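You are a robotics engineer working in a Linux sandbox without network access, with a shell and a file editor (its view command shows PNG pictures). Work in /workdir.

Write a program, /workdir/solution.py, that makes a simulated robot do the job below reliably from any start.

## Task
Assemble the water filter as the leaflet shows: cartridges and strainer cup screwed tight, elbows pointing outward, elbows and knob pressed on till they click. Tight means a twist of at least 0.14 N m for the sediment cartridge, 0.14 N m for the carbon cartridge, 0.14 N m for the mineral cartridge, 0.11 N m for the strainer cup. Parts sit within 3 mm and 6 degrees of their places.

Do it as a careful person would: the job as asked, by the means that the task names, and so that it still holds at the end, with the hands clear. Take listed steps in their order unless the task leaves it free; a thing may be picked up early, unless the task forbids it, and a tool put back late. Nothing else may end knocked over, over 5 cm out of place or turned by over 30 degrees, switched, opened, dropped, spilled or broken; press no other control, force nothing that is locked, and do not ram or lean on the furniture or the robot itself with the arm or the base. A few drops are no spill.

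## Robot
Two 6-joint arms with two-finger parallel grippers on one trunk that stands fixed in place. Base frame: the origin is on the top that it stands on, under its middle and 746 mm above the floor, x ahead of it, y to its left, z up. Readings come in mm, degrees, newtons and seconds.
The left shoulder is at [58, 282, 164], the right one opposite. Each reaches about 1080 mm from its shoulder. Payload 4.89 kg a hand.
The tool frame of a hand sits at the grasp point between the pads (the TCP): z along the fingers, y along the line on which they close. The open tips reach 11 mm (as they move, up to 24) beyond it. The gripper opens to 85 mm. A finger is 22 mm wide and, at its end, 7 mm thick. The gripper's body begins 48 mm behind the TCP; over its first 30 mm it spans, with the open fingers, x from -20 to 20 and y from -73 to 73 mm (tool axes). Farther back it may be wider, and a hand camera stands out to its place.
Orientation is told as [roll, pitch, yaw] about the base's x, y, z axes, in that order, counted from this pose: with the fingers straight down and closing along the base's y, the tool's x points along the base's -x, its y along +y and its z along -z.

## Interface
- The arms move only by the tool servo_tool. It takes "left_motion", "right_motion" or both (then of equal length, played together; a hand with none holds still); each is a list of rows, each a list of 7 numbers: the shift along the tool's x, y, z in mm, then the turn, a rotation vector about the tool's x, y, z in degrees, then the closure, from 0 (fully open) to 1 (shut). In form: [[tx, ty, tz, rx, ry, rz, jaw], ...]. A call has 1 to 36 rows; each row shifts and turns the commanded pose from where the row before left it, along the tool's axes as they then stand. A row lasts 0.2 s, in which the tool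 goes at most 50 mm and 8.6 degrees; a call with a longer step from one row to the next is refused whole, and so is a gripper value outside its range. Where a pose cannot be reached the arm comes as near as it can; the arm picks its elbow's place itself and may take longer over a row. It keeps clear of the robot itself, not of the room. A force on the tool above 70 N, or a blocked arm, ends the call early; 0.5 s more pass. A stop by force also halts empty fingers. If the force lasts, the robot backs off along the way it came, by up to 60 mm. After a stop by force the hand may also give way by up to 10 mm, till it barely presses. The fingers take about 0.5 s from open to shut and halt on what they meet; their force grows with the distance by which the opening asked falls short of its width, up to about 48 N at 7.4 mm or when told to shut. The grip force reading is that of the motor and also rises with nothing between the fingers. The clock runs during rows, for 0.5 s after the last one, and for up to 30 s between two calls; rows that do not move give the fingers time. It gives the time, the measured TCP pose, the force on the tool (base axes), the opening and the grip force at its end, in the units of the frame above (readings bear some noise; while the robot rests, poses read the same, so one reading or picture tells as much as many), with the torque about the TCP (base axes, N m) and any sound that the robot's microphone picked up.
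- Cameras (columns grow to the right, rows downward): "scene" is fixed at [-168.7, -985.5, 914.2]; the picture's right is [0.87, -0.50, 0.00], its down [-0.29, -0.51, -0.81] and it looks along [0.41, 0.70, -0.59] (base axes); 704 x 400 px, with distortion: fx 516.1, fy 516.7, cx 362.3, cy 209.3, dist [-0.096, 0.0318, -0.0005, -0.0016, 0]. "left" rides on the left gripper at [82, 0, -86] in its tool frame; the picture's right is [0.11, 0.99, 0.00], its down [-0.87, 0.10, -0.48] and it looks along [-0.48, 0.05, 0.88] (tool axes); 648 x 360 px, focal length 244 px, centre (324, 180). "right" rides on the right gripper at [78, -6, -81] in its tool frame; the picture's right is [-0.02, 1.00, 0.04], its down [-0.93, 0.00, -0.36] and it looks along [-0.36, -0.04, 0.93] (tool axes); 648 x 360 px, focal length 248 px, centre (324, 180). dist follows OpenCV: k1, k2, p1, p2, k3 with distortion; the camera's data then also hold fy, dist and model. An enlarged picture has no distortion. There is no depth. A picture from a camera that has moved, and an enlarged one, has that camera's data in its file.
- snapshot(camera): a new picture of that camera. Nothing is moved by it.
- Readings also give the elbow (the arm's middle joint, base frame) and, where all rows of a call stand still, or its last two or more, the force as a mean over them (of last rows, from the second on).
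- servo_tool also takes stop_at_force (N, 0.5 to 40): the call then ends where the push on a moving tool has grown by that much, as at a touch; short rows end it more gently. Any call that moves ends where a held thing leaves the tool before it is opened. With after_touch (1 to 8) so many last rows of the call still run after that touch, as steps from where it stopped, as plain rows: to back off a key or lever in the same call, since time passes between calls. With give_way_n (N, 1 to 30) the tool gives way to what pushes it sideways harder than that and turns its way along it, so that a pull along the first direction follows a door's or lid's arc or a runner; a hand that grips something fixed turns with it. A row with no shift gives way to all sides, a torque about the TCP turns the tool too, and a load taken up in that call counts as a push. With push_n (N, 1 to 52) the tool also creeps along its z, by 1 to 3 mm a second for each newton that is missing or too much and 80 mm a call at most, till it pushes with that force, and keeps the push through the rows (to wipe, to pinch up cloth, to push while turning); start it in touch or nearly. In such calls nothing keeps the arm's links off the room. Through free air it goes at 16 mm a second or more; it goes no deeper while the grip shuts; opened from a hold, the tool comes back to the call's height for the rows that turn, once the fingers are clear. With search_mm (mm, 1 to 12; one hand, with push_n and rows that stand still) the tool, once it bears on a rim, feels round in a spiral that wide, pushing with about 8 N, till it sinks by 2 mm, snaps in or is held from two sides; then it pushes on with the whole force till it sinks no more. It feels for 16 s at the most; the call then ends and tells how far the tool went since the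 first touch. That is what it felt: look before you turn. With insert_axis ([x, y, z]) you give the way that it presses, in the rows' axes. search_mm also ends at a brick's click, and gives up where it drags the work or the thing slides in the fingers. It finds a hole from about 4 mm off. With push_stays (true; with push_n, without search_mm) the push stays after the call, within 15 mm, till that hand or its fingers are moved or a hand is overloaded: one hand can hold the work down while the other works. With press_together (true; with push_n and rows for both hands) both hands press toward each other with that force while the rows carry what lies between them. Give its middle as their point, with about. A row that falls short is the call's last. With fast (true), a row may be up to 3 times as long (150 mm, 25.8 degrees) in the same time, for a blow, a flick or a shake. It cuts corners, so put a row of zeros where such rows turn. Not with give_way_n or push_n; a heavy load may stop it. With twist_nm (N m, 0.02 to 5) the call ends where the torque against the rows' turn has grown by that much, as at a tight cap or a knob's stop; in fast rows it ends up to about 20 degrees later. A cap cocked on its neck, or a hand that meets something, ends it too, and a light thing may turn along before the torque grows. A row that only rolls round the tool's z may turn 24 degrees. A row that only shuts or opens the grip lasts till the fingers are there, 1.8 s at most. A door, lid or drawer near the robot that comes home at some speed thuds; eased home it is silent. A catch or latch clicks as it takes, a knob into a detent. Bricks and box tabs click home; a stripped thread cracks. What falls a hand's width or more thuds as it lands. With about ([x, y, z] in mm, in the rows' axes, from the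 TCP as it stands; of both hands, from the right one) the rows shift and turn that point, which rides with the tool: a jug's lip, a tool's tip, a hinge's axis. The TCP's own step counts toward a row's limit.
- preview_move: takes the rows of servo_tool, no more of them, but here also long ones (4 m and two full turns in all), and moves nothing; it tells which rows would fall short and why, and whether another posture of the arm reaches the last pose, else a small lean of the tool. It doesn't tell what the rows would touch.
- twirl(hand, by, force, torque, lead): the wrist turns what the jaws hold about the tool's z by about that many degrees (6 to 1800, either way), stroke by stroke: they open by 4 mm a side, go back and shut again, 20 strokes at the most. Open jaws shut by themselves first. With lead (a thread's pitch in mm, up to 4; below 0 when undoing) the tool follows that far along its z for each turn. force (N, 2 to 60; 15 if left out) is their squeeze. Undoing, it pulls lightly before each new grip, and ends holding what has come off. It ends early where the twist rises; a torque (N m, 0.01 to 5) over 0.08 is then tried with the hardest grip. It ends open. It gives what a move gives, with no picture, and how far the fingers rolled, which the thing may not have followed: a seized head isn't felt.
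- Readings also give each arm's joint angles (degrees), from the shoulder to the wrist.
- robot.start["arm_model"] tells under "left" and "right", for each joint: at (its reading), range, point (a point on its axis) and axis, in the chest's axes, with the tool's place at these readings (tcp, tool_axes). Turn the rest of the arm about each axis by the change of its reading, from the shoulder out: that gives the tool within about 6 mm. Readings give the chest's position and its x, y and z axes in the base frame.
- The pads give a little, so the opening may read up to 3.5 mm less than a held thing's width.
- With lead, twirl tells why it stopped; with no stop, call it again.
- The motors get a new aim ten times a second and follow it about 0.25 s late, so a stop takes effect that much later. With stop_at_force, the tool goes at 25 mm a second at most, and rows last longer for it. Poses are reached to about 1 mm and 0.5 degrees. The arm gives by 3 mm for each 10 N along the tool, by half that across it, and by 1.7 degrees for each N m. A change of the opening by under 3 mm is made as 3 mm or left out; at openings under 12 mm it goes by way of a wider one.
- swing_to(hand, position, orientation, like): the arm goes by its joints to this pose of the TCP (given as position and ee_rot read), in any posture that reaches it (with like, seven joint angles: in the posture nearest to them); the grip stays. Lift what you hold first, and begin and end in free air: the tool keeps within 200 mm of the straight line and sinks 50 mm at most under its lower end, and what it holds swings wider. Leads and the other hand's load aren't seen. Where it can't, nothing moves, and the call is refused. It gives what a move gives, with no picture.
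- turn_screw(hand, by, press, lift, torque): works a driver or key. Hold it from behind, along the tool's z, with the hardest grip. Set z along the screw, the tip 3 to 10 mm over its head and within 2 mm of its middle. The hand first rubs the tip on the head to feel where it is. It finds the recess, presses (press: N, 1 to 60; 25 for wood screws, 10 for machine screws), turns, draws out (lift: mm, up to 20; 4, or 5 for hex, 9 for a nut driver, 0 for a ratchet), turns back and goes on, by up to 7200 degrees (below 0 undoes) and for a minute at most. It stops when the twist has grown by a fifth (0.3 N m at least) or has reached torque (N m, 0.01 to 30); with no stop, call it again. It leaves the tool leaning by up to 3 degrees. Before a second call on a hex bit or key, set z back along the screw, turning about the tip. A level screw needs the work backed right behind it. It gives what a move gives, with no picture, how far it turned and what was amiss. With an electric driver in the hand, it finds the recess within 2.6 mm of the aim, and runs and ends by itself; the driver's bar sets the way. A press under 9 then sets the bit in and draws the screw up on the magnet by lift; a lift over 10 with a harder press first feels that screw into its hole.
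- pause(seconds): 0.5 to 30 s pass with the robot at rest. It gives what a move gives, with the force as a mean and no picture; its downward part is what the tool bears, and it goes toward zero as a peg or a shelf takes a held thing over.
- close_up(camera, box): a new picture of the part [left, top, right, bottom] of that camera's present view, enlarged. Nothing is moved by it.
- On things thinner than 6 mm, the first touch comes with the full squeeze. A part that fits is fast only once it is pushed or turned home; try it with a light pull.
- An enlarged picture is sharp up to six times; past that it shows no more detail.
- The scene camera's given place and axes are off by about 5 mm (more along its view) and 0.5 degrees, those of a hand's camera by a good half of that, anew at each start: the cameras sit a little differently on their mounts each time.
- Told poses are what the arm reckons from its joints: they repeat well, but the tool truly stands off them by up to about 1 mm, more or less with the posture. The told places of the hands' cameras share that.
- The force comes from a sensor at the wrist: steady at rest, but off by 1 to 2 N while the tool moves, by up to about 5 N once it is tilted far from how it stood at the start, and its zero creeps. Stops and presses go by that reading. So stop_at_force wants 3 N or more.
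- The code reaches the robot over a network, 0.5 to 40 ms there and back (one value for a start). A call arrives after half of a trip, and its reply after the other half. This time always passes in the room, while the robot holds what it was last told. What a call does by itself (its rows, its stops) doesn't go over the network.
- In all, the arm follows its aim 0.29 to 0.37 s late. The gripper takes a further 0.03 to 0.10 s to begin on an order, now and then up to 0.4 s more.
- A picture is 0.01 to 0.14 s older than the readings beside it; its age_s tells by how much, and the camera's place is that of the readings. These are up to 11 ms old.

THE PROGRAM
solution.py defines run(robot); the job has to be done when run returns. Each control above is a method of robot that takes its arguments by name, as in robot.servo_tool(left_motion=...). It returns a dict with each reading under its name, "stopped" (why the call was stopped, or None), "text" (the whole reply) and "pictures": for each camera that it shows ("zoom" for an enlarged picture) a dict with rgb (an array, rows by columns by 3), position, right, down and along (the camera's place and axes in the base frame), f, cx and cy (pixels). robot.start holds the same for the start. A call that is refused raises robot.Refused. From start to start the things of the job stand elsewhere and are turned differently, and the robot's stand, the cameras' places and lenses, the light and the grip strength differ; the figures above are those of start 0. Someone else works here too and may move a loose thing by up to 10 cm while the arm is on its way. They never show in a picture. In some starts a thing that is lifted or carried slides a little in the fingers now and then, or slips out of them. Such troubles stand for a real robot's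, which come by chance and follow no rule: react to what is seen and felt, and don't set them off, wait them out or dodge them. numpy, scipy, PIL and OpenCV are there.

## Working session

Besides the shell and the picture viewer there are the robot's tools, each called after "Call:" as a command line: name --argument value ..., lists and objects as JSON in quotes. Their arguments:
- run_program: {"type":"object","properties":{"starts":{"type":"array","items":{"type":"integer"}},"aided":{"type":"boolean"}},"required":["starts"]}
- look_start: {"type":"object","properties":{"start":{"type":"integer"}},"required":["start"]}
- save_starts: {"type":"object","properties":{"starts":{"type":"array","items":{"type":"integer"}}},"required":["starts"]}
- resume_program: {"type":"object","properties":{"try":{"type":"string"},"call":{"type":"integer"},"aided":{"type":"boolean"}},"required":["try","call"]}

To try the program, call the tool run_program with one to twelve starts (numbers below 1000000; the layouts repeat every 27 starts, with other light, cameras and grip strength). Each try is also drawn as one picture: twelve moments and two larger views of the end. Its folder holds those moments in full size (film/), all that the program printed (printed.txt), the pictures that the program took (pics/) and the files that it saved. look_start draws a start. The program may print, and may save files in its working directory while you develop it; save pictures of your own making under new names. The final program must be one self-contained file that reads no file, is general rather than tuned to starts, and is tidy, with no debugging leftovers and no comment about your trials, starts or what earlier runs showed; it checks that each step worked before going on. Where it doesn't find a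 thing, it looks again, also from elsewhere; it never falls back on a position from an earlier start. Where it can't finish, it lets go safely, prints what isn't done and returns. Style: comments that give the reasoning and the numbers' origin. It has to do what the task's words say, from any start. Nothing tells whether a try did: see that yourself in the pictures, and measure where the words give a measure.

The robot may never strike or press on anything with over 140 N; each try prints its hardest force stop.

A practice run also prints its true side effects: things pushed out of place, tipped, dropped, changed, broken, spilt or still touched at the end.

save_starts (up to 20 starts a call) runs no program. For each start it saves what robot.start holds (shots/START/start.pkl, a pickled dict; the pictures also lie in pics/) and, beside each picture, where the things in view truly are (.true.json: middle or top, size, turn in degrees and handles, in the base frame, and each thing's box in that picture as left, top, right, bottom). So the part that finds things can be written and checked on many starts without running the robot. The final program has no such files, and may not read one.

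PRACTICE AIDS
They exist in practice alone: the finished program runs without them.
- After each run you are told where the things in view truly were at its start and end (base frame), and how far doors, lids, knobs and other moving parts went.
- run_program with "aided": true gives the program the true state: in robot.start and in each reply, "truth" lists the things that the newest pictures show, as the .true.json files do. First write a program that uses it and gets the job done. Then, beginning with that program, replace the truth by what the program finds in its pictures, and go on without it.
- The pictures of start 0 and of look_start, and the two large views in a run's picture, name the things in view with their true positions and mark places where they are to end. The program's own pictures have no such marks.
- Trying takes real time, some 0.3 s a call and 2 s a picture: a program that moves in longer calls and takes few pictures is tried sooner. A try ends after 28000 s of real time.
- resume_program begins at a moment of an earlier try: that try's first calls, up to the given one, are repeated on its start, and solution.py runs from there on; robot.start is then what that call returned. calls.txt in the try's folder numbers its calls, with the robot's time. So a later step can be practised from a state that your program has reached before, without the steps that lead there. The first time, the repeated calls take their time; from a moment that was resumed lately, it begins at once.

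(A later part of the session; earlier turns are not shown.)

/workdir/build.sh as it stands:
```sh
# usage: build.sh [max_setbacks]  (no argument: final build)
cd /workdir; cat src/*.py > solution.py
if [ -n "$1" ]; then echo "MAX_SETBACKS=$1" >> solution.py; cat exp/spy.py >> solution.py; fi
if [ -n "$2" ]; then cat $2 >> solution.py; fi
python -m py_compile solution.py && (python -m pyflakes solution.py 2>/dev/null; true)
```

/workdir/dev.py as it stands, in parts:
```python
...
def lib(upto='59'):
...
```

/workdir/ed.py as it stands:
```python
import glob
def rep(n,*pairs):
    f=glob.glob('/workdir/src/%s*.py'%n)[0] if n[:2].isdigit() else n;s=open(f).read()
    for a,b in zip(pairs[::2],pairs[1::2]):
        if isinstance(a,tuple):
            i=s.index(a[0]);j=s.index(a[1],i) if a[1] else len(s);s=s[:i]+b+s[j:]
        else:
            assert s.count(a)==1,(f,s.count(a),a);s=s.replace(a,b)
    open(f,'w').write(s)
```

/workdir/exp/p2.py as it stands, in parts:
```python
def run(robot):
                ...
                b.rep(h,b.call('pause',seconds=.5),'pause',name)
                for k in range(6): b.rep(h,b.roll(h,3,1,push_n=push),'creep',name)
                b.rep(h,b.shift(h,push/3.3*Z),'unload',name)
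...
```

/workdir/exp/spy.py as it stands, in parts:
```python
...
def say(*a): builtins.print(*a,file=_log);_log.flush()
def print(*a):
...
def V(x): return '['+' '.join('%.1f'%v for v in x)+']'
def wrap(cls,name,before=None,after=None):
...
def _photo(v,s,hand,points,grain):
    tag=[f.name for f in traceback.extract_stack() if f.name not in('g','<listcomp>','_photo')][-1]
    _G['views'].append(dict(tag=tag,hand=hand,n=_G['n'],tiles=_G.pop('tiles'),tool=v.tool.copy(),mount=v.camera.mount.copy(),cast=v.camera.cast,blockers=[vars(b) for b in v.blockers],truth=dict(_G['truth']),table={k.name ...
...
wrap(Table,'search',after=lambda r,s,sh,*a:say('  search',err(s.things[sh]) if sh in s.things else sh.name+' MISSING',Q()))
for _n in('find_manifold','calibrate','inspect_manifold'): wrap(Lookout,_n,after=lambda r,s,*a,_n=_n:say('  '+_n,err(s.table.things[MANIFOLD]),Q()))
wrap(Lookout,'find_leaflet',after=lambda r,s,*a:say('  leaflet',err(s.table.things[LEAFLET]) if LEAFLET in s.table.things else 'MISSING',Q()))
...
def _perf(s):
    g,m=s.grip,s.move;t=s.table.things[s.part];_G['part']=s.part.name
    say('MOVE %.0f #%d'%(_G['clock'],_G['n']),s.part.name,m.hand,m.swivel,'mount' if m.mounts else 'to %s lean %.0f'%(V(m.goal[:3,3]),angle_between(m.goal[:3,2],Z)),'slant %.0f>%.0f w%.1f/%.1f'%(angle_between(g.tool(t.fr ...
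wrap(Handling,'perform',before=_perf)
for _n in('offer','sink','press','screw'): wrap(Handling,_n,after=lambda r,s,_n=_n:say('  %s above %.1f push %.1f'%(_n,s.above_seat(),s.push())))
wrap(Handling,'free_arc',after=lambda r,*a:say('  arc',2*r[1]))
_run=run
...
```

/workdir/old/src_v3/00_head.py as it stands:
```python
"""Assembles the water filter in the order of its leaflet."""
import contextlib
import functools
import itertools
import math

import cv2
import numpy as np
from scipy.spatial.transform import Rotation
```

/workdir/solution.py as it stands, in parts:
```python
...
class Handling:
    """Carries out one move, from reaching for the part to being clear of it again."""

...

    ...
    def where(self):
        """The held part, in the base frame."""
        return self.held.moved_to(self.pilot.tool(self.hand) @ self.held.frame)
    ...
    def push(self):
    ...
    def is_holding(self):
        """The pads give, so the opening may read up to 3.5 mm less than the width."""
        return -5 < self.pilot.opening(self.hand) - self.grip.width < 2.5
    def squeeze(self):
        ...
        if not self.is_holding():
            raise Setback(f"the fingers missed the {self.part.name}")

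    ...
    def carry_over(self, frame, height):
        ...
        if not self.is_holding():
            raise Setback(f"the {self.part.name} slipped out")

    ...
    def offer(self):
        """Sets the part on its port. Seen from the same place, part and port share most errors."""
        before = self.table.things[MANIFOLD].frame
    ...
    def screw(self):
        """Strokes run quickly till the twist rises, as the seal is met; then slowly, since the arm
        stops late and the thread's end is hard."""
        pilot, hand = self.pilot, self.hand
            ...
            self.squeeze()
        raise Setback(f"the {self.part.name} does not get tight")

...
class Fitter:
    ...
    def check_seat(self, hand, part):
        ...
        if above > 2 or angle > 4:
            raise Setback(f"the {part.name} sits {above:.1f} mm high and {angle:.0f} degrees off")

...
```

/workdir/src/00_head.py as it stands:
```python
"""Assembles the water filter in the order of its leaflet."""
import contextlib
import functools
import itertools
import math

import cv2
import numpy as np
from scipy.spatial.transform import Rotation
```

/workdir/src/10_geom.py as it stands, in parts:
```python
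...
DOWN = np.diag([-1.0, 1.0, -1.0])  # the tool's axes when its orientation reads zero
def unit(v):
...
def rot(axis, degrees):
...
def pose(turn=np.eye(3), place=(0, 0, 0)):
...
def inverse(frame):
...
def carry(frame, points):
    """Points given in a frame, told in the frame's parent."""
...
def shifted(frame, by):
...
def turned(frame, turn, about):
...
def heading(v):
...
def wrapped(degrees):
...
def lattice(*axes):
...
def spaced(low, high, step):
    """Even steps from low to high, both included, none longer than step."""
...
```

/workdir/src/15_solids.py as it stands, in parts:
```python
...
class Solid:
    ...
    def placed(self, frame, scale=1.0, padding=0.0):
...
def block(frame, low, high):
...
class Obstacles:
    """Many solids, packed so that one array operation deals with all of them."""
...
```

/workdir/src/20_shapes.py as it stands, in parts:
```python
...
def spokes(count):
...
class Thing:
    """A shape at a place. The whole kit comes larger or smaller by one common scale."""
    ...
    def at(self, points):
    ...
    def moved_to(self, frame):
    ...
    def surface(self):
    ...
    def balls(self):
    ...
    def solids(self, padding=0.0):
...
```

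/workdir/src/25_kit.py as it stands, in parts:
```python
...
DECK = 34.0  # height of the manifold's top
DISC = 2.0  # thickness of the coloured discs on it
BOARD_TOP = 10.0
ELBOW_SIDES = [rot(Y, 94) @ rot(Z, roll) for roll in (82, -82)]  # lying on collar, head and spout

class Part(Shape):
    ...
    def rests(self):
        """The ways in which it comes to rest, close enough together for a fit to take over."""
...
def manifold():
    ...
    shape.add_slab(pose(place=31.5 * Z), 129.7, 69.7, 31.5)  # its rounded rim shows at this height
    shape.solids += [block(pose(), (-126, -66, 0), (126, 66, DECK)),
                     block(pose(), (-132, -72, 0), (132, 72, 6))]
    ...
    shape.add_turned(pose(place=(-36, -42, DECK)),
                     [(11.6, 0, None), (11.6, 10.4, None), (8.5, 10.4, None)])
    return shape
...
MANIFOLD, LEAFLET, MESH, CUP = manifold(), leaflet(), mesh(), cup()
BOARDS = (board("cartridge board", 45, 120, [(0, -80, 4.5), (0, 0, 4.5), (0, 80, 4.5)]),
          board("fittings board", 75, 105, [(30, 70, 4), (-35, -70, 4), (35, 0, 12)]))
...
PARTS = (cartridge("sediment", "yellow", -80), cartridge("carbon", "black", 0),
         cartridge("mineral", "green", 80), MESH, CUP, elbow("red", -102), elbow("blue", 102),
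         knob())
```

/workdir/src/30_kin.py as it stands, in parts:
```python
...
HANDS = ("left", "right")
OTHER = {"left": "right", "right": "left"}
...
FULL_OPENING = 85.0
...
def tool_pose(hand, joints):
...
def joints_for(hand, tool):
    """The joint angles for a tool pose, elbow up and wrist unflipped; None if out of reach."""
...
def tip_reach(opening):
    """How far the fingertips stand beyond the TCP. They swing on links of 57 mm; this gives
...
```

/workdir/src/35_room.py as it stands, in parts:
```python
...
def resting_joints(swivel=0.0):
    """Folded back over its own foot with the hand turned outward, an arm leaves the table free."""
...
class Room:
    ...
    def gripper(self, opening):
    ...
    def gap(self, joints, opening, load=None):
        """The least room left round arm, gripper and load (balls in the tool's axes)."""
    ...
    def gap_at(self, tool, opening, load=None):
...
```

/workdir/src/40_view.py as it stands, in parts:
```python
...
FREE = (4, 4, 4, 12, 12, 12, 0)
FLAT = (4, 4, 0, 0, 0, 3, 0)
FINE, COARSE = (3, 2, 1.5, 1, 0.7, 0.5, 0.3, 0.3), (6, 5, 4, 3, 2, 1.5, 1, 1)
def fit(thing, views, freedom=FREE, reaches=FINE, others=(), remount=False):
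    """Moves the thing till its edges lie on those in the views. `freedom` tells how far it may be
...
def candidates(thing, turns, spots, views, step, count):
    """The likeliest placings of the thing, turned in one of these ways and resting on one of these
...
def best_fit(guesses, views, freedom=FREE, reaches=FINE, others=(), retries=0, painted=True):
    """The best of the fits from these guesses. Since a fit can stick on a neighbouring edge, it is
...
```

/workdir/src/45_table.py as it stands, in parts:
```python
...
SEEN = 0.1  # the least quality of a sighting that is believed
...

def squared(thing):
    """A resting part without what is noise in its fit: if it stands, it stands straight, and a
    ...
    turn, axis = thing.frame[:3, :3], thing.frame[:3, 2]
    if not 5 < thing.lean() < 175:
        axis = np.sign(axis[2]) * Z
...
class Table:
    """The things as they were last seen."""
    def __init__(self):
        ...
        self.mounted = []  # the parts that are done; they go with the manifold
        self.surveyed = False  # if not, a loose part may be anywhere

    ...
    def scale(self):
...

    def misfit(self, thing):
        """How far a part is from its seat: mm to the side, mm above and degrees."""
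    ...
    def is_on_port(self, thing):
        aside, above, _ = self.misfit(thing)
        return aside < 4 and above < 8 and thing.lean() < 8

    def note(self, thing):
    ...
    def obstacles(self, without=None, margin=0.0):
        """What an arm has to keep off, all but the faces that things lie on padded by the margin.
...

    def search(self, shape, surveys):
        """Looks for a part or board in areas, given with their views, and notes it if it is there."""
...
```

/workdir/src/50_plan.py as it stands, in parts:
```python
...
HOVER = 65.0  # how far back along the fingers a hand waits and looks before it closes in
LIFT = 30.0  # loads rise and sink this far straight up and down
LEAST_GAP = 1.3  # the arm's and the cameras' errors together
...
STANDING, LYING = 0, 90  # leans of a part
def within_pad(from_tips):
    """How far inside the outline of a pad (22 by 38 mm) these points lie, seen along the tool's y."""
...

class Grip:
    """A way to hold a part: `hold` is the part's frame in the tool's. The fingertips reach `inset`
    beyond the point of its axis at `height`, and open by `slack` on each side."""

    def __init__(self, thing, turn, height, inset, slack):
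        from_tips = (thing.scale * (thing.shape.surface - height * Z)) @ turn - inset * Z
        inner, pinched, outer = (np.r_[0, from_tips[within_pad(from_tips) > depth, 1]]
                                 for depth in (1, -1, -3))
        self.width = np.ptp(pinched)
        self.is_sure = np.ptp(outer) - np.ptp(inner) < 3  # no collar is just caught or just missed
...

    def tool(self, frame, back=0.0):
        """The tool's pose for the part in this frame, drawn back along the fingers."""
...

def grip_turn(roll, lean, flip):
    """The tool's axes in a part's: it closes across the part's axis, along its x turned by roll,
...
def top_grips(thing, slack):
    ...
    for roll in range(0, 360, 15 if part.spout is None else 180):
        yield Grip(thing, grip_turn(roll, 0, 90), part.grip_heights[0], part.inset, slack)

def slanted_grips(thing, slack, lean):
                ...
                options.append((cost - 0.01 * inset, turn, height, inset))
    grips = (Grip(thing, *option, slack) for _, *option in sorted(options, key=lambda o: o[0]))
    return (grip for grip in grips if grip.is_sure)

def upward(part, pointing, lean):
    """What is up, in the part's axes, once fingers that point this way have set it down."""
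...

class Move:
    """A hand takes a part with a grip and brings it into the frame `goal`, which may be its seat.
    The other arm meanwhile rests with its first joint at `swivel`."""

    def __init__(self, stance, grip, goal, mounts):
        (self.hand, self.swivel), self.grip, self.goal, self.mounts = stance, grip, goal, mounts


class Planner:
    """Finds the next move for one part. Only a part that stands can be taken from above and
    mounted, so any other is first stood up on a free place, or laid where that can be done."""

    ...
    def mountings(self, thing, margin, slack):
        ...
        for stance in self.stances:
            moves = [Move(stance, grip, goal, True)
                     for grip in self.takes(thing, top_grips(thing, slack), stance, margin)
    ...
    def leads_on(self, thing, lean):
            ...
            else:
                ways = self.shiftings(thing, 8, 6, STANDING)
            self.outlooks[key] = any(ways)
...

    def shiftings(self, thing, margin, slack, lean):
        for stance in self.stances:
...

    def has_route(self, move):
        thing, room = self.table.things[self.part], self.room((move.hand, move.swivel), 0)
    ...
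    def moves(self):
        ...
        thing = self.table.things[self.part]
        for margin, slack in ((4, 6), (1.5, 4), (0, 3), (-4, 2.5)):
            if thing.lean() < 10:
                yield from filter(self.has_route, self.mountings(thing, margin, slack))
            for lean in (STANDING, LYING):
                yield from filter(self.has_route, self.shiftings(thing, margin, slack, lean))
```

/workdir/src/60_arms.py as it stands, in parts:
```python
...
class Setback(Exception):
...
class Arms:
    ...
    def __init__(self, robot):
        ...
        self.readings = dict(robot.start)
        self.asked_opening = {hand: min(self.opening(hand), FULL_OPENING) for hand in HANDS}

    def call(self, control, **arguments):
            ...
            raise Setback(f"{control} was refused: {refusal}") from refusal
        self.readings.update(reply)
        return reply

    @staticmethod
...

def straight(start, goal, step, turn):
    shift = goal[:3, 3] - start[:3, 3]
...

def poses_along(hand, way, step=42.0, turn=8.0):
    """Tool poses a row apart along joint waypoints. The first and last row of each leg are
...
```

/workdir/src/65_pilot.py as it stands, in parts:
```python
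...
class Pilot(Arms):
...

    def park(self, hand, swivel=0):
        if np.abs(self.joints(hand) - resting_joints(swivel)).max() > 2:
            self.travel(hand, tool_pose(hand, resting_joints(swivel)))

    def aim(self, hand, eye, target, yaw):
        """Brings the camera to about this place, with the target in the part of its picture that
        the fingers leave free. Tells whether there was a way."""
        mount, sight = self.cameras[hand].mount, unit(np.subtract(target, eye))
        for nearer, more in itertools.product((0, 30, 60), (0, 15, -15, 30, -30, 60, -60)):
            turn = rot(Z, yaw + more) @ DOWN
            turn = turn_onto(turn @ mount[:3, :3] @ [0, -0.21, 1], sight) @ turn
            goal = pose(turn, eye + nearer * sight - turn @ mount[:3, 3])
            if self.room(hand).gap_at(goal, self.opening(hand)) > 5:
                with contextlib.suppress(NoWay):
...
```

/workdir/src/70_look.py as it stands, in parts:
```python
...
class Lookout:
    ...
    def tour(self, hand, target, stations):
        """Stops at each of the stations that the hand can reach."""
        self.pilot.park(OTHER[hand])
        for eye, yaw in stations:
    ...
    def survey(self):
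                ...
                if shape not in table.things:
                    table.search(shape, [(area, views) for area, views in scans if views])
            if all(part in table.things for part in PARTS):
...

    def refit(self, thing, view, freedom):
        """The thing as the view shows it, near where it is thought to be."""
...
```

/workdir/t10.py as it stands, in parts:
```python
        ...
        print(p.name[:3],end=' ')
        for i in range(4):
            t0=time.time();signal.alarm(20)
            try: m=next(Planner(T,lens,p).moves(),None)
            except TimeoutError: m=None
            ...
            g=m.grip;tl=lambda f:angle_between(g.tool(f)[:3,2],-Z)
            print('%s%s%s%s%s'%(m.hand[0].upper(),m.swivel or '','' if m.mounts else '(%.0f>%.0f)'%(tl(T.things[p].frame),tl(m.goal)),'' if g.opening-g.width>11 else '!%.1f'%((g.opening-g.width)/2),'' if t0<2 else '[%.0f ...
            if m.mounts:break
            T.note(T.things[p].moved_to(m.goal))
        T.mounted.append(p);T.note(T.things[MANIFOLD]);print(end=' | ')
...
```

View /tmp/a.png

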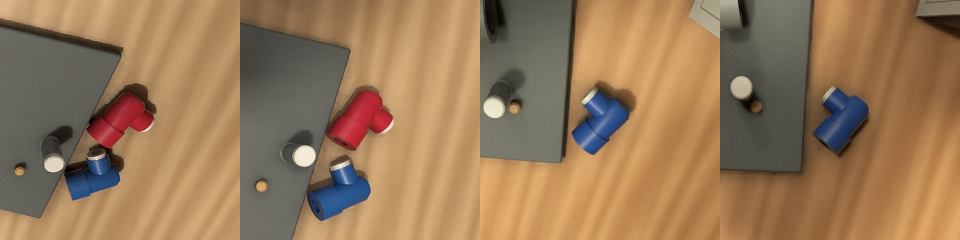

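```bash
cd /workdir && export OMP_NUM_THREADS=1 OPENBLAS_NUM_THREADS=1; python - <<'E'
from ed import rep
rep('50',('class Grip:','    def tool(self, frame'),'''class Grip:
    """A way to hold a thing: `hold` is its frame in the tool's. The fingers come up to it with
    `slack` on each side of its width."""

    def __init__(self, hold, width, slack, is_sure=True):
        self.hold, self.width, self.is_sure = hold, width, is_sure
        self.opening = min(width + 2 * slack, FULL_OPENING)

''','''def grip_turn(roll''','''def pinch(thing, turn, height, inset, slack):
    """The grip whose fingertips reach `inset` beyond the point of the part's axis at `height`.
    It isn't sure if a collar or spout is only just caught or only just missed."""
    from_tips = (thing.scale * (thing.shape.surface - height * Z)) @ turn - inset * Z
    inner, pinched, outer = (np.r_[0, from_tips[within_pad(from_tips) > depth, 1]]
                             for depth in (1, -1, -3))
    width = np.ptp(pinched)
    centring = [0, -(pinched.min() + pinched.max()) / 2, tip_reach(width) - inset]
    return Grip(pose(turn.T, centring - thing.scale * height * turn[2]), width, slack,
                is_sure=np.ptp(outer) - np.ptp(inner) < 3)


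def grip_turn(roll''','yield Grip(thing, grip_turn','yield pinch(thing, grip_turn','(Grip(thing, *option','(pinch(thing, *option',
'''def upward(part''','''def shoves(thing, direction):
    """Ways to set the shut fingers behind a part so as to push it, the lowest first."""
    points, middle = thing.surface(), thing.middle()
    for height in np.arange(points[:, 2].min() + 3, points[:, 2].max() - 5, 3):
        for yaw, half_depth in ((180, 11), (90, 13), (-90, 13), (0, 11)):
            met = (points[:, 2] > height - 3) & (np.abs((points - middle) @ np.cross(Z, direction)) < 18)
            behind = ((middle - points[met]) @ direction).max(initial=0) + half_depth + 2.5
            place = np.r_[(middle - behind * direction)[:2], height + tip_reach(0)]
            tool = pose(rot(Z, heading(direction) + yaw) @ DOWN, place)
            yield Grip(inverse(tool) @ thing.frame, 0, 0)


def upward(part''',
('class Move:','class Planner'),'''class Move:
    """A hand takes a thing with a grip and brings it into the frame `goal`. By its kind, it is to
    "mount" it there, to "put" it down, or to "slide" it there. The other arm meanwhile rests with
    its first joint at `swivel`."""

    def __init__(self, kind, shape, stance, grip, goal):
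        self.kind, self.shape, self.grip, self.goal = kind, shape, grip, goal
        self.hand, self.swivel = stance


''','Move(stance, grip, goal, True)','Move("mount", self.part, stance, grip, goal)',
('    def shiftings','    def has_route'),'''    def puttings(self, thing, margin, slack, lean):
        def hand_fits(grip):
            hand = self.room(self.stances[0], margin).gripper(grip.opening)
            return things.gap(np.c_[carry(grip.tool(thing.frame), hand[:, :3]), hand[:, 3]], 2) > 1

        things = Obstacles(self.table.obstacles(self.part, margin))
        shortlist = filter(hand_fits, slanted_grips(thing, slack, lean))  # the same for any arm
        for stance, grips in zip(self.stances, itertools.tee(shortlist, len(self.stances))):
            for grip in self.takes(thing, grips, stance, margin):
                for goal in self.placings(thing, stance, grip, lean):
                    if self.leads_on(squared(thing.moved_to(goal)), lean):
                        yield Move("put", self.part, stance, grip, goal)
                        break

    def can_slide(self, thing, goal):
        """Whether the thing would meet nothing on its way but what it touches already."""
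        things = Obstacles(self.table.obstacles(self.part, 2))
        gaps = [things.gap(thing.moved_to(frame).balls())
                for frame in straight(thing.frame, goal, 8, 3)]
        return min(gaps) > gaps[0] - 1.5

    def slidings(self, thing, grips, goal):
        for stance in self.stances:
            for grip in self.takes(thing, grips, stance, 0):
                if all(grip.fits_in(self.room(stance, 0), frame)
                       for frame in straight(thing.frame, goal, 12, 5)[1:]):
                    yield Move("slide", self.part, stance, grip, goal)
                    break

    def nudges(self, thing):
        """Pushes that take a part away from what keeps the fingers from getting round it."""
        grips = list(itertools.islice(slanted_grips(thing, 6, LYING), 40))
        for distance, direction in itertools.product((20, 40, 80, 140), spokes(16)):
            freed = thing.moved_to(shifted(thing.frame, distance * direction))
            if self.can_slide(thing, freed.frame) and any(
                    any(self.takes(freed, grips, stance, 4)) for stance in self.stances[:2]):
                yield from self.slidings(thing, list(shoves(thing, direction)), freed.frame)

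''','self.shiftings(thing, 8, 6, STANDING)','self.puttings(thing, 8, 6, STANDING)',
('        for margin, slack in ((4, 6)',''),'''        for margin, slack in ((4, 6), (1.5, 4), (0, 3), (-4, 2.5)):
            if margin < 0:
                yield from self.nudges(thing)
            if thing.lean() < 10:
                yield from filter(self.has_route, self.mountings(thing, margin, slack))
            for lean in (STANDING, LYING):
                yield from filter(self.has_route, self.puttings(thing, margin, slack, lean))


def leaves_room(table, lenses, frame):
    """Whether a hand gets at every port with the manifold in this frame, even once the work has
    nudged it 6 mm toward the robot's post."""
    trial = Table()
    trial.things = {shape: thing for shape, thing in table.things.items() if shape is LEAFLET}
    trial.mounted, trial.surveyed = list(PARTS), True
    trial.note(table.things[MANIFOLD].moved_to(shifted(frame, -6 * unit(frame[:3, 3] * [1, 1, 0]))))
    while len(trial.mounted) > len(table.mounted):
        planner = Planner(trial, lenses, trial.mounted.pop())
        thing = trial.things.pop(planner.part)
        if not any(any(planner.takes(thing, top_grips(thing, 3), stance, 0))
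                   for stance in planner.stances):
            return False
    return True


def manifold_slides(table, lenses):
    """Moves that make room by drawing the manifold a little way, by the strainer's boss. They stay
    well within the 50 mm and 30 degrees by which a thing may end out of place."""
    base, planner = table.things[MANIFOLD], Planner(table, lenses, MANIFOLD)
    width = 2 * BOSS_RADIUS * base.scale
    place = base.scale * CUP.seat + (2.5 + tip_reach(width)) * Z
    grips = [Grip(inverse(pose(rot(Z, yaw) @ DOWN, place)), width, 5) for yaw in (90, 0, 180, -90)]
    changes = lattice(np.arange(-40, 41, 8), np.arange(-40, 41, 8), np.arange(-20, 21, 4))
    shares = np.linalg.norm(changes / [50, 50, 30], axis=1)
    for x, y, yaw in changes[np.argsort(shares)[:np.sum(shares < 0.85)]]:
        goal = shifted(base.frame @ pose(rot(Z, yaw)), (x, y, 0))
        if planner.can_slide(base, goal) and leaves_room(table, lenses, goal):
            yield from planner.slidings(base, grips, goal)
''')
rep('25','BOARD_TOP = 10.0\n','BOSS_RADIUS = 11.6  # of the threaded socket for the strainer\nBOARD_TOP = 10.0\n','[(11.6, 0, None), (11.6, 10.4, None), (8.5, 10.4, None)])','[(BOSS_RADIUS, 0, None), (BOSS_RADIUS, 10.4, None), (8.5, 10.4, None)])',
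'    shape.solids += [block(pose(), (-126','    shape.surface = shape.edges[:, :3] * [132 / 129.7, 72 / 69.7, 0]\n    shape.solids += [block(pose(), (-126')
s=open('src/60_arms.py').read();a=s.index('def straight');b=s.index('def poses_along');fn=s[a:b];open('src/60_arms.py','w').write(s[:a]+s[b:])
g=open('src/10_geom.py').read().rstrip()+'\n\n\n'+fn.rstrip().replace('turn):\n','turn):\n    """Poses from start to goal, at most `step` mm and `turn` degrees apart."""\n',1)+'\n';open('src/10_geom.py','w').write(g)
rep('60','''        self.asked_opening = {hand''','''        self.clicks = 0  # heard so far
        self.asked_opening = {hand''','''        self.readings.update(reply)
''','''        self.readings.update(reply)
        self.clicks += bool(re.search("heard:.*(snap|click)", reply["text"]))
''')
rep('00','import math\n','import math\nimport re\n')
rep('45','''        self.surveyed = False''','''        self.clicked = set()
        self.surveyed = False''','''        aside, above, _ = self.misfit(thing)
        return aside < 4 and above < 8 and thing.lean() < 8''','''        aside, above, angle = self.misfit(thing)
        return aside < 4 and above < thing.shape.entry * thing.scale and angle < 5''')
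rep('65',('    def park(self','    def aim'),'''    def park(self, hand, swivel=0):
        if np.abs(self.joints(hand) - resting_joints(swivel)).max() > 2:
            self.travel(hand, tool_pose(hand, resting_joints(swivel)))

    def make_way_for(self, hand, swivel=0):
        """Parks the other arm; if this one is in its way, this one first."""
        try:
            self.park(OTHER[hand], swivel)
        except NoWay:
            self.park(hand)
            self.park(OTHER[hand], swivel)

''')
rep('70','self.pilot.park(OTHER[hand])','self.pilot.make_way_for(hand)',('    def refit(self',''),'''    def confirm(self, hand, guesses, freedom, grain, reaches=FINE):
        """A thing as a close-up shows it, near where it is thought to be."""
        shape = guesses[0].shape
        view = self.pilot.photograph(hand, around(guesses[0], 12), grain)
        sighting = best_fit(guesses, [view], freedom, reaches, self.table.solids(shape),
                            retries=4, painted=False)
        if sighting.quality < SEEN:
            raise Setback(f"the {shape.name} is not where it was thought to be")
        return sighting.thing

    def inspect(self, hand, shape):
        """A last look at a thing. One view can't tell its distance, so it keeps its height."""
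        freedom, grain = (FLAT, 0.37) if shape is MANIFOLD else ((4, 4, 0.1, 2, 2, 8, 0), 0.25)
        self.table.note(self.confirm(hand, [self.table.things[shape]], freedom, grain))
        return self.table.things[shape]

    def inspect_seat(self, hand, part):
        """How a part sits on the manifold. Its port centres it, so one view tells its height."""
        seated = self.table.seated(part)
        guesses = [seated.moved_to(shifted(seated.frame, up * Z)) for up in (0, 3, 6, 9, 12)]
        return self.confirm(hand, guesses, (0.1, 0.1, 3, 1, 1, 8, 0), 0.25, FINE[2:])

    def inspect_hold(self, hand, held):
        """How a part truly lies in the fingers. The pads centre it along y and keep it from turning
        much except about y. All is told in the tool's frame."""
        tool = self.pilot.tool(hand)
        view = self.pilot.photograph(hand, around(held.moved_to(tool @ held.frame), 8), 0.2)
        view.tool, view.blockers = pose(), [solid.placed(inverse(tool)) for solid in view.blockers]
        sighting = best_fit([held], [view], (2, 0.5, 0.3, 1.5, 4, 3, 0), retries=4, painted=False)
        if sighting.quality < SEEN:
            raise Setback(f"the {held.shape.name} is not held as it should be")
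        return sighting.thing
''')
E
cat > src/80_handle.py <<'E'


# ---------------------------------------------------------------------------
# Handling a part
# ---------------------------------------------------------------------------

PRESS = 54.0  # N; push fits take up to 45, and the robot stops at 70
HOLD_DOWN = 12.0  # N; makes a thread catch, and keeps the loose manifold from turning along
SNUG, TIGHT = 0.1, 0.3  # N m; a free thread takes 0.03, and the task asks for at most 0.14


class Handling:
    """Carries out one move, from reaching for the part to being clear of it again."""

    def __init__(self, lookout, move):
        self.lookout, self.pilot, self.table = lookout, lookout.pilot, lookout.table
        self.move, self.part, self.hand, self.grip = move, move.shape, move.hand, move.grip
        self.held = None  # the part in the tool's frame
        self.earlier_clicks = self.pilot.clicks

    def perform(self):
        pilot, hand, grip = self.pilot, self.hand, self.grip
        pilot.make_way_for(hand, self.move.swivel)
        pilot.jaws(hand, grip.opening)
        pilot.travel(hand, grip.tool(self.table.things[self.part].frame, HOVER))
        thing = self.lookout.inspect(hand, self.part)
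        # If it lies otherwise than was planned for, the move is planned anew.
        if len(straight(pilot.tool(hand), grip.tool(thing.frame, HOVER), step=8, turn=8)) == 2:
            {"mount": self.mount, "put": self.put, "slide": self.slide}[self.move.kind](thing)

    def put(self, thing):
        with self.holding(thing), self.lifted(thing):
            self.carry_over(self.move.goal, LIFT)
            self.held = self.lookout.inspect_hold(self.hand, self.held)
            self.lower(self.move.goal, 6)

    def slide(self, thing):
        with self.holding(thing):
            self.pilot.line(self.hand, self.move.goal @ inverse(self.held.frame), step=2, turn=1,
                            stop_at_force=2 * BUMP)
        self.table.surveyed = False

    def mount(self, thing):
        table, part = self.table, self.part
        if part.fastening == "screwed" or not table.is_on_port(thing):
            with self.holding(thing):
                if not table.is_on_port(thing):
                    with self.lifted(thing):
                        self.offer()
                        self.sink()
                if part.fastening == "screwed":
                    self.screw()
        self.look_at_seat()
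        if part.fastening == "pressed" and table.is_on_port(table.things[part]):
            self.press()
            self.look_at_seat()
        _, above, angle = table.misfit(table.things[part])
        if above > 2 or angle > 5:  # the task's limits, less the error of measuring
            raise Setback(f"the {part.name} sits {above:.1f} mm high and {angle:.0f} degrees off")
        table.mounted.append(part)

    def look_at_seat(self):
        self.lookout.inspect(self.hand, MANIFOLD)
        self.table.note(self.lookout.inspect_seat(self.hand, self.part))

    def where(self):
        """The held part, in the base frame."""
        return self.held.moved_to(self.pilot.tool(self.hand) @ self.held.frame)

    def above_seat(self):
        return self.table.misfit(self.where())[1]

    def is_holding(self):
        """The pads give, so the opening may read up to 3.5 mm less than the width."""
        return -5 < self.pilot.opening(self.hand) - self.grip.width < 2.5

    def squeeze(self):
        """The thin mesh is spared the full force of the jaws."""
        self.pilot.jaws(self.hand, self.grip.width - 3 if self.part is MESH else 0)
        if not self.is_holding():
            raise Setback(f"the fingers missed the {self.part.name}")

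    @contextlib.contextmanager
    def holding(self, thing):
        """Takes hold of the thing; whatever happens then, lets go of it and backs away."""
        pilot, hand, grip = self.pilot, self.hand, self.grip
        try:
            pilot.expect_free(pilot.line(hand, grip.tool(thing.frame, HOVER - 10)))
            pilot.expect_free(pilot.line(hand, grip.tool(thing.frame), step=4, stop_at_force=BUMP))
            self.squeeze()
            hold = inverse(pilot.tool(hand)) @ thing.frame
            hold[1, 3] = grip.hold[1, 3]
            self.held = thing.moved_to(hold)
            yield
            self.table.note(self.where())
        finally:
            pilot.jaws(hand, grip.opening)
            pilot.shift(hand, -HOVER * pilot.tool(hand)[:3, 2], step=12)

    @contextlib.contextmanager
    def lifted(self, thing):
        """Lifts the held part. After a setback it is put back, rather than let go in the air."""
        self.pilot.expect_free(self.pilot.shift(self.hand, LIFT * Z, step=5, stop_at_force=BUMP))
        try:
            yield
        except Setback:
            if self.is_holding():
                self.pilot.shift(self.hand, LIFT * Z, step=8)
                self.carry_over(thing.frame, LIFT)
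                self.lower(thing.frame, 20)
            raise

    def carry_over(self, frame, height):
        tool = shifted(frame @ inverse(self.held.frame), height * Z)
        self.pilot.travel(self.hand, tool, self.held)
        if not self.is_holding():
            raise Setback(f"the {self.part.name} slipped out")

    def lower(self, frame, from_height):
        self.touch_down(frame @ inverse(self.held.frame), from_height)

    def touch_down(self, tool, from_height):
        """Goes to that height above this pose of the tool, then slowly on till something touches."""
        pilot, above = self.pilot, shifted(tool, from_height * Z)
        pilot.expect_free(pilot.line(self.hand, above, step=5, stop_at_force=BUMP))
        pilot.shift(self.hand, -(from_height + 3) * Z, step=1.5, stop_at_force=TOUCH)

    def offer(self):
        """Sets the part on its port. Seen from the same place, part and port share most errors."""
        on_manifold = inverse(self.table.things[MANIFOLD].frame) @ self.move.goal
        self.carry_over(self.move.goal, 45)
        self.held = self.lookout.inspect_hold(self.hand, self.held)
        self.table.things[self.part] = self.where()
        goal = self.lookout.inspect(self.hand, MANIFOLD).frame @ on_manifold
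        if self.part is CUP:  # the mesh is loose till the cup covers it, and may have been taken
            self.table.mounted.remove(MESH)
            self.lookout.inspect_seat(self.hand, MESH)
            self.table.mounted.append(MESH)
        self.pilot.line(self.hand, shifted(goal @ inverse(self.held.frame), 40 * Z))
        self.lower(goal, 17)

    def sink(self):
        """A light push lets the chamfers guide the part in; failing that, it feels for the bore."""
        pilot, hand, entry = self.pilot, self.hand, self.part.entry * self.table.scale()
        if self.above_seat() > entry:
            pilot.follow(hand, [pilot.tool(hand)], still=10, push_n=BUMP)
        if self.above_seat() > entry:
            pilot.follow(hand, [pilot.tool(hand)], push_n=BUMP, search_mm=4)
        if self.above_seat() > entry:
            raise Setback(f"the {self.part.name} does not go onto its port")

    def press(self):
        """The part would slide between the pads, so the shut fingertips press on its top."""
        pilot, hand = self.pilot, self.hand
        viewpoint, top = pilot.tool(hand), self.table.things[self.part].at(self.part.height() * Z)
        pilot.jaws(hand, 0)
        free_force = pilot.force(hand)[2]
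        self.touch_down(pose(viewpoint[:3, :3], top + tip_reach(0) * Z), 6)
        for _ in range(14):
            missing = PRESS - (pilot.force(hand)[2] - free_force)
            if missing < 0 or pilot.clicks > self.earlier_clicks:
                break
            pilot.shift(hand, -min(2.5, 1 + missing / STIFFNESS) * Z)
        pilot.shift(hand, LIFT * Z, step=8)
        pilot.line(hand, viewpoint)
        pilot.jaws(hand, self.grip.opening)
        if pilot.clicks > self.earlier_clicks:
            self.table.clicked.add(self.part)
        if self.part not in self.table.clicked:
            raise Setback(f"the {self.part.name} does not click")

    def stroke_poses(self):
        """The tool's poses, 3 degrees apart, through the arc in which it can turn the part; and how
        many of them come before the present one. Its height suits the part all down the thread."""
        seat, room = self.table.seated(self.part), self.pilot.room(self.hand, self.part)
        grasped = self.where().at(self.part.grip_heights[0] * Z)
        upright = self.grip.tool(pose(seat.frame[:3, :3], [*grasped[:2], seat.frame[2, 3] + 3]))
        yaw = heading(self.pilot.tool(self.hand)[:3, 0]) - heading(upright[:3, 0])

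        def is_free(tool):
            return all(room.gap_at(shifted(tool, up * Z), self.grip.width + more) > LEAST_GAP
                       for up in (-3, 4) for more in (0, 7))

        back, on = (list(itertools.takewhile(is_free, (
            turned(upright, rot(Z, yaw + way * angle), grasped) for angle in range(3, 300, 3))))
            for way in (1, -1))
        return [*reversed(back), turned(upright, rot(Z, yaw), grasped), *on], len(back)

    def screw(self):
        """Strokes run quickly till the twist rises, as the seal is met; then slowly, since the arm
        stops late and the thread's end is hard."""
        pilot, hand = self.pilot, self.hand
        arc, first = self.stroke_poses()
        axis, turned_by, is_snug = self.where().at(self.part.grip_heights[0] * Z), 0, False
        while turned_by < 1500:  # the threads have about 2.2 turns, and may take one to catch
            start, angle = pilot.tool(hand), 3 * (len(arc) - 1 - first)
            steps = spaced(0, min(angle, 36), 1) if is_snug else spaced(0, angle, 8)
            reply = pilot.follow(hand, [turned(start, rot(-Z, step), axis) for step in steps],
                                 still=0, push_n=HOLD_DOWN, twist_nm=TIGHT if is_snug else SNUG)
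            if reply["stopped"] and is_snug:
                return
            is_snug |= bool(reply["stopped"])
            turned_by += max(steps[-1], 15)
            pilot.jaws(hand, self.grip.width + 7)
            roll = pilot.joints(hand)[5]
            reached = np.argmin([abs(joints_for(hand, tool)[5] - roll) for tool in arc])
            pilot.follow(hand, [pilot.tool(hand), *arc[reached::-2], arc[0]])
            self.squeeze()
            first = 0
        raise Setback(f"the {self.part.name} does not get tight")
E
cat > src/90_job.py <<'E'


# ---------------------------------------------------------------------------
# The job
# ---------------------------------------------------------------------------

MOVES_PER_PART = 14


class Fitter:
    """Mounts the parts one by one. After any setback it finds out afresh how things stand."""

    def __init__(self, robot):
        self.table = Table()
        self.pilot = Pilot(robot, self.table)
        self.lookout = Lookout(self.pilot)

    def to_do(self):
        return [part for part in PARTS if part not in self.table.mounted]

    def get_clear(self):
        for hand in HANDS:
            rise = CRUISE + 10 - self.pilot.tool(hand)[2, 3]
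            if rise > 0:
                self.pilot.shift(hand, rise * Z)

    def moves(self, part):
        table, lenses = self.table, self.pilot.lenses
        if not table.mounted and not leaves_room(table, lenses, table.things[MANIFOLD].frame):
            yield from manifold_slides(table, lenses)
        yield from Planner(table, lenses, part).moves()

    def advance(self, part, setbacks):
        """Makes the next move for this part. After repeated setbacks it is not the first choice."""
        if not self.table.surveyed:
            self.get_clear()
            self.lookout.survey()
        if part not in self.table.things:
            raise Setback(f"the {part.name} is not to be seen")
        moves = self.moves(part)
        favourites = list(itertools.islice(moves, max(1, 3 * setbacks - 2)))
        for move in itertools.islice(itertools.chain(reversed(favourites), moves), 30):
            with contextlib.suppress(NoWay):
                Handling(self.lookout, move).perform()
                return
        raise Setback(f"no hand gets at the {part.name}")

    def assemble(self):
        self.pilot.draw_in()
        moves, setbacks = collections.Counter(), collections.Counter()
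        while self.to_do() and max(moves.values(), default=0) < MOVES_PER_PART:
            part = self.to_do()[0]
            try:
                self.advance(part, setbacks[part])
            except Setback as setback:
                print(f"Setback: {setback}.")
                setbacks[part] += 1
                self.table.surveyed = False
            moves[part] += part not in self.table.mounted
        self.get_clear()


def run(robot):
    fitter = Fitter(robot)
    fitter.assemble()
    missing = ", ".join(part.name for part in fitter.to_do())
    print(f"Not done: {missing}." if missing else "The filter is assembled.")
E
sed -i 's/^import contextlib/import collections\nimport contextlib/' src/00_head.py
```

```text
(no output)
```

```bash
cd /workdir && export OMP_NUM_THREADS=1 OPENBLAS_NUM_THREADS=1; python - <<'E'
from ed import rep
rep('50',('def leaves_room','        planner = Planner(trial'),'''def leaves_room(table, lenses, frame, reserve):
    """Whether a hand gets at every port with the manifold in this frame, even if the work should
    nudge it by `reserve` toward the robot's post."""
    trial, frame = Table(), shifted(frame, -reserve * unit(frame[:3, 3] * [1, 1, 0]))
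    trial.things = {shape: thing for shape, thing in table.things.items() if shape is LEAFLET}
    trial.mounted, trial.surveyed = list(PARTS), True
    trial.note(table.things[MANIFOLD].moved_to(frame))
    while trial.mounted:
''','leaves_room(table, lenses, goal)','leaves_room(table, lenses, goal, 8)')
rep('90','table.things[MANIFOLD].frame):','table.things[MANIFOLD].frame, 5):')
rep('80',('            start, angle = pilot.tool','        raise Setback(f"the {self.part.name} does not get tight'),'''            start, angle = pilot.tool(hand), 3 * (len(arc) - 1 - first)
            steps = spaced(0, min(angle, 36), 1) if is_snug else spaced(0, angle, 8)
            free_torque = pilot.torque(hand)[2]
            reply = pilot.follow(hand, [turned(start, rot(-Z, step), axis) for step in steps],
                                 still=0, push_n=HOLD_DOWN, twist_nm=TIGHT if is_snug else SNUG)
            # Weak jaws may slip round the part a little short of the twist that would stop them.
            if is_snug and (reply["stopped"] or pilot.torque(hand)[2] - free_torque > 0.8 * TIGHT):
                return
            is_snug |= bool(reply["stopped"])
            turned_by += max(steps[-1], 15)
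            pilot.jaws(hand, self.grip.width + 7)
            roll = pilot.joints(hand)[5]
            reached = np.argmin([abs(joints_for(hand, tool)[5] - roll) for tool in arc])
            first = np.clip(len(arc) - 13, 0, reached) if is_snug else 0
            pilot.follow(hand, [pilot.tool(hand), *arc[reached:first:-2], arc[first]])
            self.squeeze()
''')
rep('45',('    def search(self',''),'''    def sight(self, shape, area, views):
        """The best sighting of a part or board in this area. A part may also be on its port."""
        model, others = Thing(shape, pose(), self.scale()), self.solids()
        if shape in BOARDS:
            turns = [rot(Z, yaw) for yaw in range(0, 360, 4)]
            guesses = candidates(model, turns, self.spots(area, 7, [0]), views, 7, 12)
            return best_fit(guesses, views, FLAT, COARSE, others)
        spots = self.spots(area, 1 + shape.spacing, [0, BOARD_TOP, DECK])
        guesses = [fit(guess, views, reaches=FINE[:3]) for guess
                   in candidates(model, shape.rests(), spots, views, 1 + shape.spacing, 14)]
        guesses = [*filter(self.is_possible, guesses), *self.on_port(shape)]
        sighting = best_fit(guesses, views, FREE, FINE[1:], others, retries=6)
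        if 20 < sighting.thing.lean() < 160:
            return sighting
        # What seems to stand askew more likely stands straight, unless that fits much worse.
        rival = best_fit([squared(sighting.thing, 20)], views, UPRIGHT, FINE, others, retries=6)
        return rival if rival.weight > 0.85 * sighting.weight else sighting

    def search(self, shape, scans):
        """Looks for a part or board in areas, given with their views, and notes it if it is there."""
        sightings = [self.sight(shape, area, views) for area, views in scans if views]
        sightings = [sighting for sighting in sightings if sighting.quality > SEEN]
        if sightings:
            self.note(max(sightings, key=lambda sighting: sighting.weight).thing)
''','def squared(thing):','def squared(thing, noise=5.0):','if not 5 < thing.lean() < 175:','if not noise < thing.lean() < 180 - noise:',
'''    def misfit(self''','''    def on_port(self, part):
        """The part at each stage of its way from the rim of its port to its seat."""
        seated = self.seated(part)
        return [seated.moved_to(shifted(seated.frame, up * Z)) for up in (0, 3, 6, 9, 12)]

    def misfit(self''')
rep('40','FLAT = (4','UPRIGHT = (4, 4, 4, 0, 0, 12, 0)\nFLAT = (4')
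rep('70','[(area, views) for area, views in scans if views])','scans)',('        seated = self.table.seated(part)','    def inspect_hold'),'''        return self.confirm(hand, self.table.on_port(part), (0.1, 0.1, 3, 1, 1, 8, 0), 0.25, FINE[2:])

''')
rep('exp/spy.py',",'calibrate','inspect_manifold')",",'calibrate')","'mount' if m.mounts else 'to %s lean %.0f'%(V(","'mount' if m.kind=='mount' else m.kind+' %s lean %.0f'%(V(",
"""for _n in('offer','sink','press','screw'): wrap(Handling,_n,after=lambda r,s,_n=_n:say('  %s above %.1f push %.1f'%(_n,s.above_seat(),s.push())))
wrap(Handling,'free_arc',after=lambda r,*a:say('  arc',2*r[1]))""","""for _n in('offer','sink'): wrap(Handling,_n,after=lambda r,s,_n=_n:say('  %s above %.1f'%(_n,s.above_seat())))
wrap(Handling,'stroke_poses',after=lambda r,*a:say('  arc',3*len(r[0])-3))""","not in('g','<listcomp>','_photo')","not in('g','<listcomp>','_photo','confirm')")
rep('t10.py',"try: m=next(Planner(T,lens,p).moves(),None)","try: m=next(Fitter.moves(types.SimpleNamespace(table=T,pilot=types.SimpleNamespace(lenses=lens)),p),None)","'' if m.mounts else '(%.0f>%.0f)'%(tl(T.things[p].frame),tl(m.goal))","'' if m.kind=='mount' else 'SLIDE%s%.0f'%((m.goal-T.things[m.shape].frame)[:2,3].round(),wrapped(heading(m.goal[:3,0])-heading(T.things[m.shape].frame[:3,0]))) if m.kind=='slide' else '(%.0f>%.0f)'%(tl(T.things[p].frame),tl(m.goal))","if m.mounts:break","if m.kind=='mount':break","T.note(T.things[p].moved_to(m.goal))","T.note(T.things[m.shape].moved_to(m.goal))","lib()","lib('99')","alarm(20)","alarm(90)","range(4)","range(6)")
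E
python t10.py
```

```text
 0 sed L(47>52)L | car L(38>52)L | min L | mes R(3>7)R | str R(36>60)R | red L(26>67)L | blu L(26>67)L | flo L | 
 1 sed RSLIDE[  0. -16.]12!5.0[11s]L | car R(30>60)L | min L(26>68)L | mes L | str L35(31>60)L | red L35(34>34)R35(34>60)L | blu R(25>26)R(41>53)R | flo R(30>30)R | 
 2 sed L | car L(37>52)L | min L(22>8)[3s]L(38>52)L | mes R | str R(47>45)R | red R(4>4)L(34>60)L | blu R(56>38)R | flo R | 
 3 sed L(15>15)[6s]L(37>67)L | car R(27>68)[6s]R | min L(38>52)L | mes L | str R(31>60)L | red L(25>67)R | blu R(48>45)R | flo R(30>30)L | 
 4 sed R(33>60)[8s]L | car L | min L(45>45)L | mes R | str L(60>0)[7s]R(45>45)R | red R(34>60)L | blu R(34>60)R | flo L | 
 5 sed L(45>45)L | car L(45>45)L | min L(45>45)L | mes R | str R(45>45)R(38>52)R | red R(7>26)R(49>45)R | blu R(26>68)L | flo R | 
 6 sed L | car L(45>45)L | min L(23>67)L | mes R | str R(55>37)R | red RSLIDE[20.  0.]0!0.0R(4>4)R(41>52)R | blu R(18>19)R(41>52)R | flo L | 
 8 sed L(45>45)L | car L(23>67)L | min R(27>67)R | mes R(38>52)[8s]R(53>37)R | str R(39>52)R | red R(13>11)L(34>60)R | blu R(4>4)R(49>45)L | flo R | 
 9 sed L(39>52)L | car L(45>45)L | min L(41>68)L | mes R | str R(38>53)R(45>45)R | red R(7>4)R(34>60)R | blu R(13>60)L | flo L | 
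10 sed L(0>0)L | car L(30>60)L | min L(22>22)[3s]L(45>45)L | mes R | str R(10>8)R(30>60)R | red R(34>60)L | blu R(24>8)R(41>52)L | flo R | 
12 sed RSLIDE[8. 0.]0!5.0L(46>52)L | car L(45>45)L | min L | mes R | str R(29>67)R | red R(26>68)R | blu R(16>3)R(26>68)R | flo R(23>23)R | 
17 sed L(45>45)L | car L(22>67)L | min L(23>67)L | mes R | str R(39>52)L | red R(19>19)R(34>60)R | blu L(26>68)L | flo R(30>30)L | 
```

```bash
cd /workdir && export OMP_NUM_THREADS=1 OPENBLAS_NUM_THREADS=1; python - <<'E'
from ed import rep
rep('25','''            return [np.eye(3), rot(Y, 180)] + [yaw @ rot(X, 90) for yaw in yaws]''','''            ends = [np.eye(3)] if self is MESH else [np.eye(3), rot(Y, 180)]
            return ends + [yaw @ rot(X, 90) for yaw in yaws]''')
E
sh build.sh 5
```

```text
(no output)
```

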